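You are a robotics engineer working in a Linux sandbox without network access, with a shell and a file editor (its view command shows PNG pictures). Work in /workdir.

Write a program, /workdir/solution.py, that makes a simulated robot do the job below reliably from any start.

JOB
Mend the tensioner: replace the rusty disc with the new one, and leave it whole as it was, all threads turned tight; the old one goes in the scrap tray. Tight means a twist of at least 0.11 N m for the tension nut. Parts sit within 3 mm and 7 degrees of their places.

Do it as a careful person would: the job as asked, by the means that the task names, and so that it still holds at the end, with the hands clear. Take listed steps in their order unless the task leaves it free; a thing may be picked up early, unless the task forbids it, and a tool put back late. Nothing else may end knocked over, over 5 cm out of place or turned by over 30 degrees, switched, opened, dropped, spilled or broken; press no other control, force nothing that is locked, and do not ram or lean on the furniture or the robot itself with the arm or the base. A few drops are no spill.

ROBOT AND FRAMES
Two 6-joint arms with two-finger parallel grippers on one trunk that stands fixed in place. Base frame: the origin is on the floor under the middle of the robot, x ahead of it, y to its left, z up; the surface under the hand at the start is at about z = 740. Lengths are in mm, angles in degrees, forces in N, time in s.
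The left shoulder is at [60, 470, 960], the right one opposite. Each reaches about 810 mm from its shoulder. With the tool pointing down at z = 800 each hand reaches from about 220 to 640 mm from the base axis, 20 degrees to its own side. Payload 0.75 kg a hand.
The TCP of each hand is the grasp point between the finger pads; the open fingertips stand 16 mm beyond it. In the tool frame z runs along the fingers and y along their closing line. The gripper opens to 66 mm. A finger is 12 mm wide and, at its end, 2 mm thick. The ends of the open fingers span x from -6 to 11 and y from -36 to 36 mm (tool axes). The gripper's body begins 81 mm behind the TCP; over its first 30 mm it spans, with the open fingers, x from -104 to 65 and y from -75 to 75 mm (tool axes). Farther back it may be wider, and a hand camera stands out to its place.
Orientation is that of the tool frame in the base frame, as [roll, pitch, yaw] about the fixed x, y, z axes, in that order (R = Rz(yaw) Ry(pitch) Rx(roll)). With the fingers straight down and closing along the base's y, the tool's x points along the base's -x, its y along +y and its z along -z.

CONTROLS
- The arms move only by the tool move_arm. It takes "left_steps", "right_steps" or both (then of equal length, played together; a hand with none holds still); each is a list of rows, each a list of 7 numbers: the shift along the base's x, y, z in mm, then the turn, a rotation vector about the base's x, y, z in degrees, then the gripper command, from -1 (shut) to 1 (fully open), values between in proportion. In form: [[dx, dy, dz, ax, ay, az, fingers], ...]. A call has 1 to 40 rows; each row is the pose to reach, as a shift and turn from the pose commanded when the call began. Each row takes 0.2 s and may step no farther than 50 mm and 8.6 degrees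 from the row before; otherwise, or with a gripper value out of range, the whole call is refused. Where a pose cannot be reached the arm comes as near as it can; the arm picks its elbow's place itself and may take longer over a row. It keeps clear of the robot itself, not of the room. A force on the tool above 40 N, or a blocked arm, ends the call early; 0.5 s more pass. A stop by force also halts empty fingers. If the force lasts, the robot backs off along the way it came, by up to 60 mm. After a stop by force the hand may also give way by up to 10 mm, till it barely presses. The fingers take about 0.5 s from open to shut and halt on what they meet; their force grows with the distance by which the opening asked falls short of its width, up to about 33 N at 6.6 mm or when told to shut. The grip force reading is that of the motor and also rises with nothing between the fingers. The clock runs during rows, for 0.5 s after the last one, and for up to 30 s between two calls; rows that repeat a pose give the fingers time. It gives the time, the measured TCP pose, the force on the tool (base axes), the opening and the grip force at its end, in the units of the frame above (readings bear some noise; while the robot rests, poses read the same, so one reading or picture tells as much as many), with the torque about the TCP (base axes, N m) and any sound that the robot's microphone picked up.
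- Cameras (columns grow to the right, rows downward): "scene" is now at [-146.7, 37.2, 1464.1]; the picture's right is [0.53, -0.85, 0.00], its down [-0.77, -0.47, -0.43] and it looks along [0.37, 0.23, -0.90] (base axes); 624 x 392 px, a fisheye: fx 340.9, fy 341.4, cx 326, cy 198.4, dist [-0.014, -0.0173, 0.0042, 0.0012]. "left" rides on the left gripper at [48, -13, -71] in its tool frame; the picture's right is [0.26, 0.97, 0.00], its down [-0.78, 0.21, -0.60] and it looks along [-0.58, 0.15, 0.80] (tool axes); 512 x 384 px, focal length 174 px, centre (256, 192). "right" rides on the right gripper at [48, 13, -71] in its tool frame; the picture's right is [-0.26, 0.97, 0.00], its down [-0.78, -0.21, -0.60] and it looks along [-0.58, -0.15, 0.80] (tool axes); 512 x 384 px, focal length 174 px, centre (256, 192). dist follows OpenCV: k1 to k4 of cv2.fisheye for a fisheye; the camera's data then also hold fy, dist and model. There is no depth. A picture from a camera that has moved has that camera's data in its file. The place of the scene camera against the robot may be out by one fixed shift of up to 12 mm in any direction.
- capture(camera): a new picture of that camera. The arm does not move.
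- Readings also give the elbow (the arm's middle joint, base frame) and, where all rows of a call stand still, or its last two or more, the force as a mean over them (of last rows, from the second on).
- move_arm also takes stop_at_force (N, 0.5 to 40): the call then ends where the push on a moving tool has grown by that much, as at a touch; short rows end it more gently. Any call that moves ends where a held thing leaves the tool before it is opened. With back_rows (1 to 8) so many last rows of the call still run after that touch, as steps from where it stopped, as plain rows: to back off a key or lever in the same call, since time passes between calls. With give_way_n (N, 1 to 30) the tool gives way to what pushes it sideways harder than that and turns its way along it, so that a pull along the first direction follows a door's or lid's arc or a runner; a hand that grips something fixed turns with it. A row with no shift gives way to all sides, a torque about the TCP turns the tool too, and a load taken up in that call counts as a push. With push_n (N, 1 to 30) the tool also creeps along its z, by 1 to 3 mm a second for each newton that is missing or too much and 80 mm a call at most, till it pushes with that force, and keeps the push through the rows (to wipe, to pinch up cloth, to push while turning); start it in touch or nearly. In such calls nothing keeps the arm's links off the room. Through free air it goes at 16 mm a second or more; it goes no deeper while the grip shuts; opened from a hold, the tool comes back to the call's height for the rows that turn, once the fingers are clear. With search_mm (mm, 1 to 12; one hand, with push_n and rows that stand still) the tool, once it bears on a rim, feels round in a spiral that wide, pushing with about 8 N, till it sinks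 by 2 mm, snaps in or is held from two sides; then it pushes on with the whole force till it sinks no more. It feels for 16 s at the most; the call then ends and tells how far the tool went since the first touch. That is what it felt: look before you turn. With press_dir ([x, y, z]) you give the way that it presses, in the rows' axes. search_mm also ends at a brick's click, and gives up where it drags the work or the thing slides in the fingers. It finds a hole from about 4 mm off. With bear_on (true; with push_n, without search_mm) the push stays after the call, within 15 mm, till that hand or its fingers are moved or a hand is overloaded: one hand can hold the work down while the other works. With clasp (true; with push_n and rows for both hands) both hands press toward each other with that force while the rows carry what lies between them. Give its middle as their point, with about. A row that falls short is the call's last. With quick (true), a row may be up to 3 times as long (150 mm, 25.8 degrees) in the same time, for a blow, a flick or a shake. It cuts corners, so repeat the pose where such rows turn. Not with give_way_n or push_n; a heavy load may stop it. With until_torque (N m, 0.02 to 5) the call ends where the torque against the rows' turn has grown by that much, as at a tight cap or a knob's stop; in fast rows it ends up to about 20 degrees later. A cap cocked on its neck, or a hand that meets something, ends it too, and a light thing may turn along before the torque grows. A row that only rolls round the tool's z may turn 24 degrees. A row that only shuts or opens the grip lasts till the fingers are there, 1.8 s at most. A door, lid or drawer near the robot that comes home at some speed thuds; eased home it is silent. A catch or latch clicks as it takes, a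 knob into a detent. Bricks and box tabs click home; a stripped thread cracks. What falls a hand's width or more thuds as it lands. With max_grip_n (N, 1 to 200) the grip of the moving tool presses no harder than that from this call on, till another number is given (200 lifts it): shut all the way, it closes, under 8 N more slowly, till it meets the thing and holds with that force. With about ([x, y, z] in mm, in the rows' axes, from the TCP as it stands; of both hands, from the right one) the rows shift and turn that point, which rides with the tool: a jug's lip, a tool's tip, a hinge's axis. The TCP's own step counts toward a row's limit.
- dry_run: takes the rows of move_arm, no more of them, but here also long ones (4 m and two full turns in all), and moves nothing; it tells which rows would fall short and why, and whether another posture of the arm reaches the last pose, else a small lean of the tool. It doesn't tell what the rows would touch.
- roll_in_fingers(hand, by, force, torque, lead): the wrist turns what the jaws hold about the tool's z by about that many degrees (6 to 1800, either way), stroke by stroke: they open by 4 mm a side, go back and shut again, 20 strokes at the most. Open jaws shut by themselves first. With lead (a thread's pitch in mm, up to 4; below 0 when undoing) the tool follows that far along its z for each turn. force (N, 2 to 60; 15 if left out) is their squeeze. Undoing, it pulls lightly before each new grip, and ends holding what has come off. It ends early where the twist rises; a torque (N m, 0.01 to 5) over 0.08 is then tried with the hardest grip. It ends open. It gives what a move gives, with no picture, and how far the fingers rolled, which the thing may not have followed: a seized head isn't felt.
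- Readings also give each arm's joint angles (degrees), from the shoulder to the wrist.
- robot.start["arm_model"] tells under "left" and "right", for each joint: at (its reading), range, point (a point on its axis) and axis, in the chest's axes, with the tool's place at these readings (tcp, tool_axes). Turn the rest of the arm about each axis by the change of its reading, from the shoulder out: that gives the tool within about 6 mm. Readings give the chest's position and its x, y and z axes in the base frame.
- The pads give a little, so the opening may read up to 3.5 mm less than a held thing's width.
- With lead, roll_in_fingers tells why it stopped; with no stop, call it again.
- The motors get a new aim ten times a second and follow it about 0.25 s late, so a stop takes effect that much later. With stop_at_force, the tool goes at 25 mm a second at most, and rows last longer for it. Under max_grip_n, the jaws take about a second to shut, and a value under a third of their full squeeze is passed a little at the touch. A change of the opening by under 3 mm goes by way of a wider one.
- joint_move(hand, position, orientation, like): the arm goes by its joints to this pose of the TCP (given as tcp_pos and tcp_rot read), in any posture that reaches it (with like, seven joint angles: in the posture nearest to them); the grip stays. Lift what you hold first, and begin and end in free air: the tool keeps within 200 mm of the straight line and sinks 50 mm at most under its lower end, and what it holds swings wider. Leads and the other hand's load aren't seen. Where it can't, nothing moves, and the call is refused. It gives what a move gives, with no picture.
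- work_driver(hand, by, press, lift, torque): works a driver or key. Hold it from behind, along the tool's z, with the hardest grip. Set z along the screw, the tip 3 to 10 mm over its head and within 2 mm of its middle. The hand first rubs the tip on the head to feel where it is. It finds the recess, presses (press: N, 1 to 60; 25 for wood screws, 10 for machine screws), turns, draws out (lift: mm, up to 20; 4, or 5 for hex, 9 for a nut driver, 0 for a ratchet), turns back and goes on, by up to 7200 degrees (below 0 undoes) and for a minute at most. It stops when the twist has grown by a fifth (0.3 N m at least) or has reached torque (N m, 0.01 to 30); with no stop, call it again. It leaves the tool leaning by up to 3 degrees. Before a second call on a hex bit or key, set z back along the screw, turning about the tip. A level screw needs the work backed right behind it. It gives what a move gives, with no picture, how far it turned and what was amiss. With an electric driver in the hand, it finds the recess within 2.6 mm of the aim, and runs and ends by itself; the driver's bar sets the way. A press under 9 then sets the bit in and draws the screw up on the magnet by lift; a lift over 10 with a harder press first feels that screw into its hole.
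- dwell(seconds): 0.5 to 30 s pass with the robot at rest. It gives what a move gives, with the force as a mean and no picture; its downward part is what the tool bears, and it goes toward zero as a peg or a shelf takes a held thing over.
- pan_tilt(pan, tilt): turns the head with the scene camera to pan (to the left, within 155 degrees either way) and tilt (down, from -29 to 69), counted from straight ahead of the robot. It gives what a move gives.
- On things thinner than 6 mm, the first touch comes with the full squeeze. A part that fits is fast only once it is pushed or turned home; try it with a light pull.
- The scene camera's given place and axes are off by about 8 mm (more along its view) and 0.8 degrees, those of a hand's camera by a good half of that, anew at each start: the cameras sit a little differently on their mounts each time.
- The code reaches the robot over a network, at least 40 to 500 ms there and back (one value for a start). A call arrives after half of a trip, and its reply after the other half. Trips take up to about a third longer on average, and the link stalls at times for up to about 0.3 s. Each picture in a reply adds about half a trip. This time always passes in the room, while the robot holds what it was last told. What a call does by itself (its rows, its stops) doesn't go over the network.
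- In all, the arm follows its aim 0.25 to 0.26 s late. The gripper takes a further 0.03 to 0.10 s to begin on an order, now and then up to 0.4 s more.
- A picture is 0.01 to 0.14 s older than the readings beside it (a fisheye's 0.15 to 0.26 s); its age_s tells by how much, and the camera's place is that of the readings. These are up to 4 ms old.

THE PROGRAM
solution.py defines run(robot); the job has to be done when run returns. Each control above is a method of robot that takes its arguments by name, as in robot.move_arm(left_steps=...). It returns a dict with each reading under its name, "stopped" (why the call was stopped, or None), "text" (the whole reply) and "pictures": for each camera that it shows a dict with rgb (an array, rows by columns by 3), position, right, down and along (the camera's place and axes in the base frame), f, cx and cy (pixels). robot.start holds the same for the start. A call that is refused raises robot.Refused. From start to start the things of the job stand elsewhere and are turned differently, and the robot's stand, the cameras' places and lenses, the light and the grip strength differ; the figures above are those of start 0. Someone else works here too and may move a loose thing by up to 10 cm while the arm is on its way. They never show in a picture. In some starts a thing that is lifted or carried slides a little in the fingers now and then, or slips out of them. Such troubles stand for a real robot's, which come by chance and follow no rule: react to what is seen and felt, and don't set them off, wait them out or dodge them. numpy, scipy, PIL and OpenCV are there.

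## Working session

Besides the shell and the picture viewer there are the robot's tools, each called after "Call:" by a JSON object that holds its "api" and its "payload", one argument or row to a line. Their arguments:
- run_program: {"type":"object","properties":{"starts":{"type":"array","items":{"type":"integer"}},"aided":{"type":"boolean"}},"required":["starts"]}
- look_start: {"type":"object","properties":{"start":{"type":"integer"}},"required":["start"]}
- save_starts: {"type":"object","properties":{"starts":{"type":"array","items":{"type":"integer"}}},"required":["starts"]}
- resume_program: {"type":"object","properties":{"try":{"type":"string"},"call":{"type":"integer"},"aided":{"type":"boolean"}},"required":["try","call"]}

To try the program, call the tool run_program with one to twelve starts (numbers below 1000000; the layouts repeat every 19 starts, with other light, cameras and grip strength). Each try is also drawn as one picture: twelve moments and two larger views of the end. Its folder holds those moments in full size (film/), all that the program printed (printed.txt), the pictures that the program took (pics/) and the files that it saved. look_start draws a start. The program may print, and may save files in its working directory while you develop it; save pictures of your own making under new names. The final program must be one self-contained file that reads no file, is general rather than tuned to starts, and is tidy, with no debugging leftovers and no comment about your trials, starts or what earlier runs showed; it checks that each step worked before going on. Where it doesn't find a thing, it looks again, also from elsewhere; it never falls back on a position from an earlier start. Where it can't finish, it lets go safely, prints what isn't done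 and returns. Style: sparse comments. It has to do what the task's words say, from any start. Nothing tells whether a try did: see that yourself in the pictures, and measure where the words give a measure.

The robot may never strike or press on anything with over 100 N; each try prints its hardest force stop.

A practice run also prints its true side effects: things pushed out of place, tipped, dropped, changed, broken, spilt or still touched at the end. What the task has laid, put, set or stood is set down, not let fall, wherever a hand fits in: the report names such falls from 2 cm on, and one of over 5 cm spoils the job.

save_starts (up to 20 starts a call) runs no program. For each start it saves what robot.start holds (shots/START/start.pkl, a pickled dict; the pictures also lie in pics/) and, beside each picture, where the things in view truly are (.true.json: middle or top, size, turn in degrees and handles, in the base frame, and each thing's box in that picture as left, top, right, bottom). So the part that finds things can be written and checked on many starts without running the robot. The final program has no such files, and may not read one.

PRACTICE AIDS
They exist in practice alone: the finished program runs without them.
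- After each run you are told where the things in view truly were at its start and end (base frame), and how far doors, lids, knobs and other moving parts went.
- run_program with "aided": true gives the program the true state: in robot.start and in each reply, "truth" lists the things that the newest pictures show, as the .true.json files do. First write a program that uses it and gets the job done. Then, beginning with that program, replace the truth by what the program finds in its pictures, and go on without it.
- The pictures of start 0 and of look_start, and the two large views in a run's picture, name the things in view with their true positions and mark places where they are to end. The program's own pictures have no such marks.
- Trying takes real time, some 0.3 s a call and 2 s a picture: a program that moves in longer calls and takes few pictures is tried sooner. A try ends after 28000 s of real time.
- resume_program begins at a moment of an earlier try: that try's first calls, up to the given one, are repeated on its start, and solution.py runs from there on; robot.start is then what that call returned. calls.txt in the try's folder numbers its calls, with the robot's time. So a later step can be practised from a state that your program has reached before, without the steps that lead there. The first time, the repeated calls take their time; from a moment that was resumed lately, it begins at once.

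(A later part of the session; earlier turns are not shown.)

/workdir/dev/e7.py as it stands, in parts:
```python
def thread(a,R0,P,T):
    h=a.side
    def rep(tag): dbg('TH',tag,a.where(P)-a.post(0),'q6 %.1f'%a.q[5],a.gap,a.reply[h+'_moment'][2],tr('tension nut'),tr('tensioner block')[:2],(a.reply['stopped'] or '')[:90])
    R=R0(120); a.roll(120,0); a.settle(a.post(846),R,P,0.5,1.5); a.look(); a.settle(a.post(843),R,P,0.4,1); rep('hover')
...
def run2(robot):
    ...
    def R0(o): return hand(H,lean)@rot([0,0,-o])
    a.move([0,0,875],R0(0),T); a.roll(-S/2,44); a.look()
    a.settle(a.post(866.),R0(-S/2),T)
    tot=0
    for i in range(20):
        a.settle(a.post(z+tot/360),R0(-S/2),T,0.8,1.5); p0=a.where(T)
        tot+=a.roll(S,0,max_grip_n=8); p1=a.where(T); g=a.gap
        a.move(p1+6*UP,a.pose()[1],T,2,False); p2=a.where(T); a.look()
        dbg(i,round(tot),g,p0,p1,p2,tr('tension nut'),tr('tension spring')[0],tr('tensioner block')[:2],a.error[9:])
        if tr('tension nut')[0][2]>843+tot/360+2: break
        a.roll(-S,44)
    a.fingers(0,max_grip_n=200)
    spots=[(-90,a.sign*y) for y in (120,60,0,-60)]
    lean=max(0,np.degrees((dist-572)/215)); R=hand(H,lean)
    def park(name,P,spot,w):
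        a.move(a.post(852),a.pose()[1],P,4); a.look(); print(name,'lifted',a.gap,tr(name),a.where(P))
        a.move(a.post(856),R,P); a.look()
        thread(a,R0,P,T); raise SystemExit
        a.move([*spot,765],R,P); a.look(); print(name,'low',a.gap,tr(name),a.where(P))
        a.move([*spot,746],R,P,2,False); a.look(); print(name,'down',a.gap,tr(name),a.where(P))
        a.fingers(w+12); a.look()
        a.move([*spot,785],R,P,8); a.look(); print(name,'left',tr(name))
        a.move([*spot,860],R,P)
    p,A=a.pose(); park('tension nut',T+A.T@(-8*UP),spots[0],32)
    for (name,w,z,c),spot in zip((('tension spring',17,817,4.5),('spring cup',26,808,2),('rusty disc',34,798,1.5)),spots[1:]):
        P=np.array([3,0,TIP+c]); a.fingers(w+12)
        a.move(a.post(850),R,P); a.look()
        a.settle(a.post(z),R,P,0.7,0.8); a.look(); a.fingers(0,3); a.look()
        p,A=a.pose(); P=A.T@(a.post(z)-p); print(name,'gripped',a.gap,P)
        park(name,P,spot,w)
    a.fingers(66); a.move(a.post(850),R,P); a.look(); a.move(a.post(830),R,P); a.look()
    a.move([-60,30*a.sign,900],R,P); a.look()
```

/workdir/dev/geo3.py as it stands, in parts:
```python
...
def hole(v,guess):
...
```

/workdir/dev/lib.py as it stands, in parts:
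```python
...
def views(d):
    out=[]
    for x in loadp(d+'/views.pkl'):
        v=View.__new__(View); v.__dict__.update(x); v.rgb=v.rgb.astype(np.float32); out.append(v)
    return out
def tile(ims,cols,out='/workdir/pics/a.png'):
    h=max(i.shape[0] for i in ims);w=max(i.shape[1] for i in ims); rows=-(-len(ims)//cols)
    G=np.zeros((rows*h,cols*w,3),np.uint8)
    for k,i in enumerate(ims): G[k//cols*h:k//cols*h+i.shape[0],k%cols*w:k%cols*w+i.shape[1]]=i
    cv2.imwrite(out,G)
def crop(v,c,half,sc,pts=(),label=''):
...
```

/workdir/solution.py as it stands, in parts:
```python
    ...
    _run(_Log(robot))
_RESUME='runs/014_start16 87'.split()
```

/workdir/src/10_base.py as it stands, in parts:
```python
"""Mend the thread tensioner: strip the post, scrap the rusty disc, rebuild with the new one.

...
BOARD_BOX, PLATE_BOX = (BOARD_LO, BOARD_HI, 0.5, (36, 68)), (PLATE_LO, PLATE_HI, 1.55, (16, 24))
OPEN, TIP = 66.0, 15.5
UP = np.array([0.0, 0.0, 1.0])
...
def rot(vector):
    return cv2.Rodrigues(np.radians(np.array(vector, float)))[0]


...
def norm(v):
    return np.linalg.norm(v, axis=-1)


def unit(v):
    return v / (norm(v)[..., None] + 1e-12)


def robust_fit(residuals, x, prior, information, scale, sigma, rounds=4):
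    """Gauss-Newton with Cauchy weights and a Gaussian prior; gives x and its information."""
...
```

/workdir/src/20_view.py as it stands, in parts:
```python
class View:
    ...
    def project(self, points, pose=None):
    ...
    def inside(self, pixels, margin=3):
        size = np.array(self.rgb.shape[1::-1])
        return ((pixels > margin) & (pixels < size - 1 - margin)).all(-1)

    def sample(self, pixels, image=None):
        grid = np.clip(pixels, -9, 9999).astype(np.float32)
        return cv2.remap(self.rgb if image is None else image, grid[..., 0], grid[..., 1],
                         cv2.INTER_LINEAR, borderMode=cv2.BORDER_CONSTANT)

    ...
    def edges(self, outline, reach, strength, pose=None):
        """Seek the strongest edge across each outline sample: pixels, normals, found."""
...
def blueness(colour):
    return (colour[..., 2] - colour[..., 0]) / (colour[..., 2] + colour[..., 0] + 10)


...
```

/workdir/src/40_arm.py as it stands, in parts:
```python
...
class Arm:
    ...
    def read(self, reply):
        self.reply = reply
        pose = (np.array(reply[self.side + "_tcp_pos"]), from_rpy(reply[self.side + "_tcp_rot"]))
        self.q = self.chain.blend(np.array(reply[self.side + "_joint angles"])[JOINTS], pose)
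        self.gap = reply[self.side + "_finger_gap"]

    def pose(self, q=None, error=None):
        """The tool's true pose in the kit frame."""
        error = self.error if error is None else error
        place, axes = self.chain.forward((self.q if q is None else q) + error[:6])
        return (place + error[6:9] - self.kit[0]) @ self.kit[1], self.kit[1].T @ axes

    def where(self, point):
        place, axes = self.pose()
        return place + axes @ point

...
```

```bash
cd /workdir && cat > src/30_parts.py <<'E'
@dataclass(eq=False)
class Part:
    """A round part; rim and hole are what shows of it, measured from its middle."""
    name: str
    radius: float
    height: float
    seat: float  # height of its middle on the post
    hold: tuple  # its middle in the tool frame when gripped
    rim: tuple  # radius, lower and upper end
    hole: tuple  # radius, height
    place: np.ndarray = None
    axis: np.ndarray = None
    on_post: bool = False

    def depth(self, axis):
        """How far it reaches below its middle."""
        return self.height / 2 * abs(axis[2]) + self.radius * norm(axis[:2])


def frame(axis):
    first = unit(np.cross([0.3, 1, 0.01], axis))
    return np.array([first, np.cross(axis, first), axis]).T


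def ring(axis, count):
    angle = np.arange(count) * 2 * np.pi / count
    return np.c_[np.cos(angle), np.sin(angle)] @ frame(axis)[:, :2].T


def rim_outline(part, place, axis, eye):
    """Samples of a part's silhouette: two arcs and two straight sides."""
    radius, low, high = part.rim
    sight = eye - place
    near, far = (high, low) if sight @ axis > 0 else (low, high)
    spokes = ring(axis, 48)
    ends = np.where(spokes @ sight > radius, far, near)
    points, tangents = [place + radius * spokes + np.outer(ends, axis)], [np.cross(axis, spokes)]
    level = sight - (sight @ axis) * axis
    count = int((high - low) * norm(level) / norm(sight) / 2)
    if norm(level) > radius and count:
        for sign in (-1, 1):
            spoke = rot(axis * sign * np.degrees(np.arccos(radius / norm(level)))) @ unit(level)
            points.append(place + radius * spoke + np.outer(np.linspace(low, high, count + 2)[1:-1], axis))
            tangents.append(np.tile(axis, (count, 1)))
    points = np.vstack(points)
    return points, np.vstack(tangents), points - place


def hole_outline(part, place, axis, eye):
    facing = unit(eye - place) @ axis
    spokes = ring(axis, 20)
    return place + np.sign(facing) * part.hole[1] * axis + part.hole[0] * spokes, np.cross(axis, spokes), spokes


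def rim_edge(inner, step, outer):
    contrast = 100 * norm(step / (inner + outer + 30))
    return contrast * np.where(blueness(outer) > blueness(inner) + 0.08, 1.6, 1), outer.max(-1) > 22


def hole_edge(inner, step, outer):
    return 200 * step.max(-1) / (inner + outer + 30).max(-1), outer.max(-1) > inner.max(-1)


def behind_fingers(view, pixels):
    """Which of these pixels a finger covers."""
    mask = np.zeros(view.rgb.shape[:2], np.uint8)
    for corners in finger_points(view.gap, (0, 60)).reshape(2, -1, 3):
        hull = cv2.convexHull(view.project(view.tool[0] + corners @ view.tool[1].T).round().astype(np.int32))
        cv2.fillConvexPoly(mask, hull, 255)
    return view.sample(pixels[None], cv2.dilate(mask, np.ones((3, 3))))[0] > 0


def finger_points(gap, heights):
    return np.array([(x, side * (gap / 2 + y), TIP - h) for side in (-1, 1) for h in heights
                     for x in (-0.6 - 0.361 * h, 8.3 + 0.195 * h) for y in (0, 2 + 0.45 * h)])


def fit_part(view, part, place, axis, slack, tilt, reaches=(5, 3, 2, 1.5)):
    """Refine a part's pose by its edges: place, axis and the share of them that agree.

    slack is a matrix of how far it may have shifted (mm), tilt how far it may lean (degrees).
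    """
    axes, eye, x = frame(axis), view.pose[0], np.zeros(5)
    information = np.diag([0, 0, 0, tilt ** -2.0, tilt ** -2.0])
    information[:3, :3] = np.linalg.inv(slack @ slack.T)

    def turn(x):
        return rot(axes[:, :2] @ x[3:])

    def misfit(x):
        return view.misfit(place + x[:3] + local @ turn(x).T, pixels, normals)[found]

    for reach in reaches:
        matches = []
        for shape, strength in ((rim_outline, rim_edge), (hole_outline, hole_edge)):
            outline = shape(part, place + x[:3], turn(x) @ axis, eye)
            matches.append(((outline[0] - place - x[:3]) @ turn(x), *view.edges(outline, reach, strength)))
        local, pixels, normals, found = (np.concatenate(each) for each in zip(*matches))
        visible = ~behind_fingers(view, pixels)
        found &= visible
        x, _ = robust_fit(misfit, x, 0, information, reach / 4, 0.3 + reach / 4, 3)
    return place + x[:3], turn(x) @ axis, (np.abs(misfit(x)) < 0.6).sum() / max(visible.sum(), 45)


E
sed -i 's/OPEN, TIP = 66.0, 15.5/OPEN, TIP = 66.0, 16.3/' src/10_base.py
cat > /tmp/a.py <<'E'
exec(open('dev/lib.py').read())
from scipy.optimize import least_squares
P={'tension nut':Part('n',16,16,0,0,(15.7,-4,8),(2.9,8)),'tension spring':Part('s',8.5,18,0,0,(7.8,-8,8),(6.5,9)),'spring cup':Part('c',13,11,0,0,(13,-5.5,5.5),(3.3,3.5)),'rusty disc':Part('r',17,10,0,0,(17,-2.3,2.3),(3.3,5))}
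V=views('runs/014_start16')+[v for v in views('runs/014_start9') if v.n<112]
ims=[]
for name,p in P.items():
    vs=[v for v in V if v.truth[name] and v.truth[name][0][2]<748.6+p.height/2 and norm(v.truth[name][0]-v.tool[0])<140 and v.inside(v.project(v.truth[name][0]),30) and not behind_fingers(v,v.project(v.truth[name][0])[None])[0]]
    for it in range(3):
        M=[]
        for v in vs:
            c=v.truth[name][0].copy(); c[2]=748+p.height/2
            c,a,s=fit_part(v,p,c,UP,np.diag([3,3,.3]),.1)
            if s>.4: M.append((v,c,[v.edges(sh(p,c,UP,v.pose[0]),2.5,st) for sh,st in ((rim_outline,rim_edge),(hole_outline,hole_edge))]))
        def res(x):
            p.rim=tuple(x[:3]);p.hole=tuple(x[3:5]);r=[]
            for i,(v,c,E) in enumerate(M):
                cc=c+[*x[5+2*i:7+2*i],0]
                for sh,(px,n,f),k in zip((rim_outline,hole_outline),E,(48,20)):
                    r.append(v.misfit(sh(p,cc,UP,v.pose[0])[0][:k],px[:k],n[:k])[f[:k]])
                r.append((cc-v.truth[name][0])[:2]*1.0)
            return np.concatenate(r)
        x=least_squares(res,np.r_[p.rim,p.hole,np.zeros(2*len(M))],loss='cauchy',f_scale=.4).x; res(x)
    print(name,len(M),x[:5])
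    for v,c,E in sorted(M,key=lambda m:norm(m[1]-m[0].pose[0]))[:4]:
        c,a,s=fit_part(v,p,c,UP,np.diag([3,3,3]),10)
        ims.append(crop(v,v.project(c),36,4,[(v.project(sh(p,c,a,v.pose[0])[0]),(0,255,255)) for sh in (rim_outline,hole_outline)],label=f'{v.n} {(c-v.truth[name][0]).round(1)} {np.degrees(a[:2]).round()} {s:.2f}'))
tile(ims,4)
E
python3 /tmp/a.py
```

```text
tension nut 9 [15.75 -1.79  7.63  3.13  8.53]
tension spring 7 [ 7.18 -5.38  9.67  6.96 10.02]
spring cup 8 [13.07 -4.53  6.88  3.22  4.31]
rusty disc 2 [17.21  4.32  4.25  3.2   5.57]
```

View /workdir/pics/a.png

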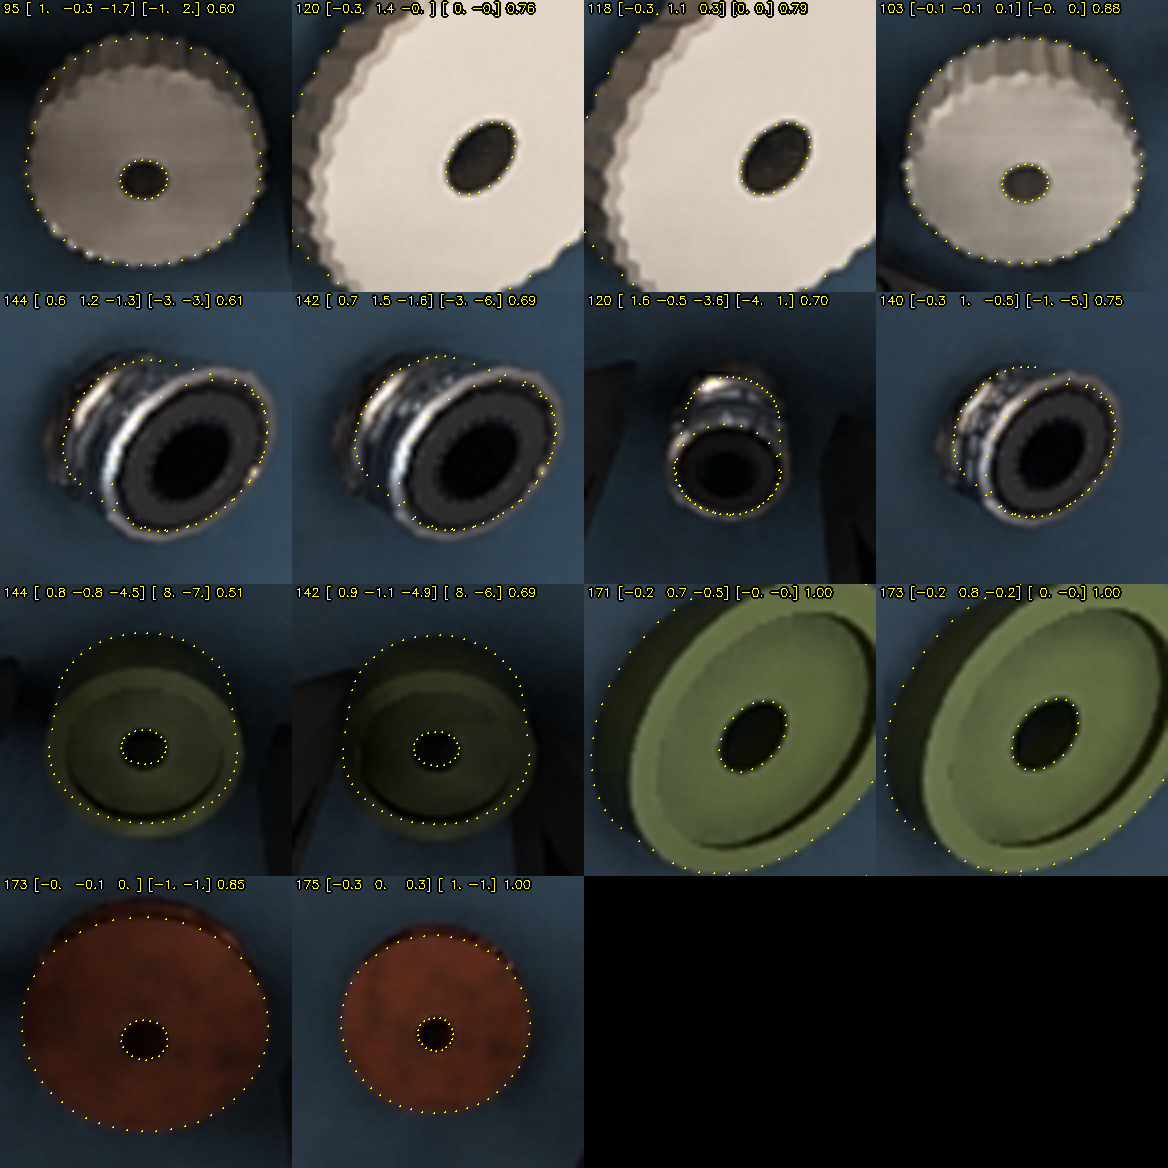

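```bash
cd /workdir && python3 - <<'E'
p='src/30_parts.py'; s=open(p).read()
old=s[s.index('def rim_edge'):s.index('def hole_edge')]
new='''def rim_edge(inner, step, outer):
    """Against the board the hue tells, whatever the shadows; elsewhere the contrast."""
    blue = blueness(outer) > 0.13
    hue = (step[..., 2] * outer[..., 0] - step[..., 0] * outer[..., 2]) / (outer[..., 0] + outer[..., 2] + 10) ** 2
    towards = (step * unit(outer - inner)).sum(-1) / (outer.max(-1) + 10)
    light = (outer[..., 0] > 110) & (outer[..., 0] > inner[..., 0] + 15)
    return np.where(blue, 600 * hue, 60 * towards), blue | light


'''
s=s.replace(old,new); open(p,'w').write(s)
E
sed -i 's/key=lambda m:norm(m\[1\]-m\[0\].pose\[0\]))\[:4\]/key=lambda m:norm(m[1]-m[0].tool[0]))[:5]/; s/tile(ims,4)/tile(ims,5)/; s/,36,4,/,36,3,/' /tmp/a.py; python3 /tmp/a.py
```

```text
tension nut 9 [15.88 -1.68  7.49  3.13  8.44]
tension spring 7 [ 8.13 -7.25  8.53  7.08  8.7 ]
spring cup 8 [13.07 -2.58  6.96  3.22  4.4 ]
rusty disc 2 [17.17 -1.26  4.75  3.19  5.8 ]
```

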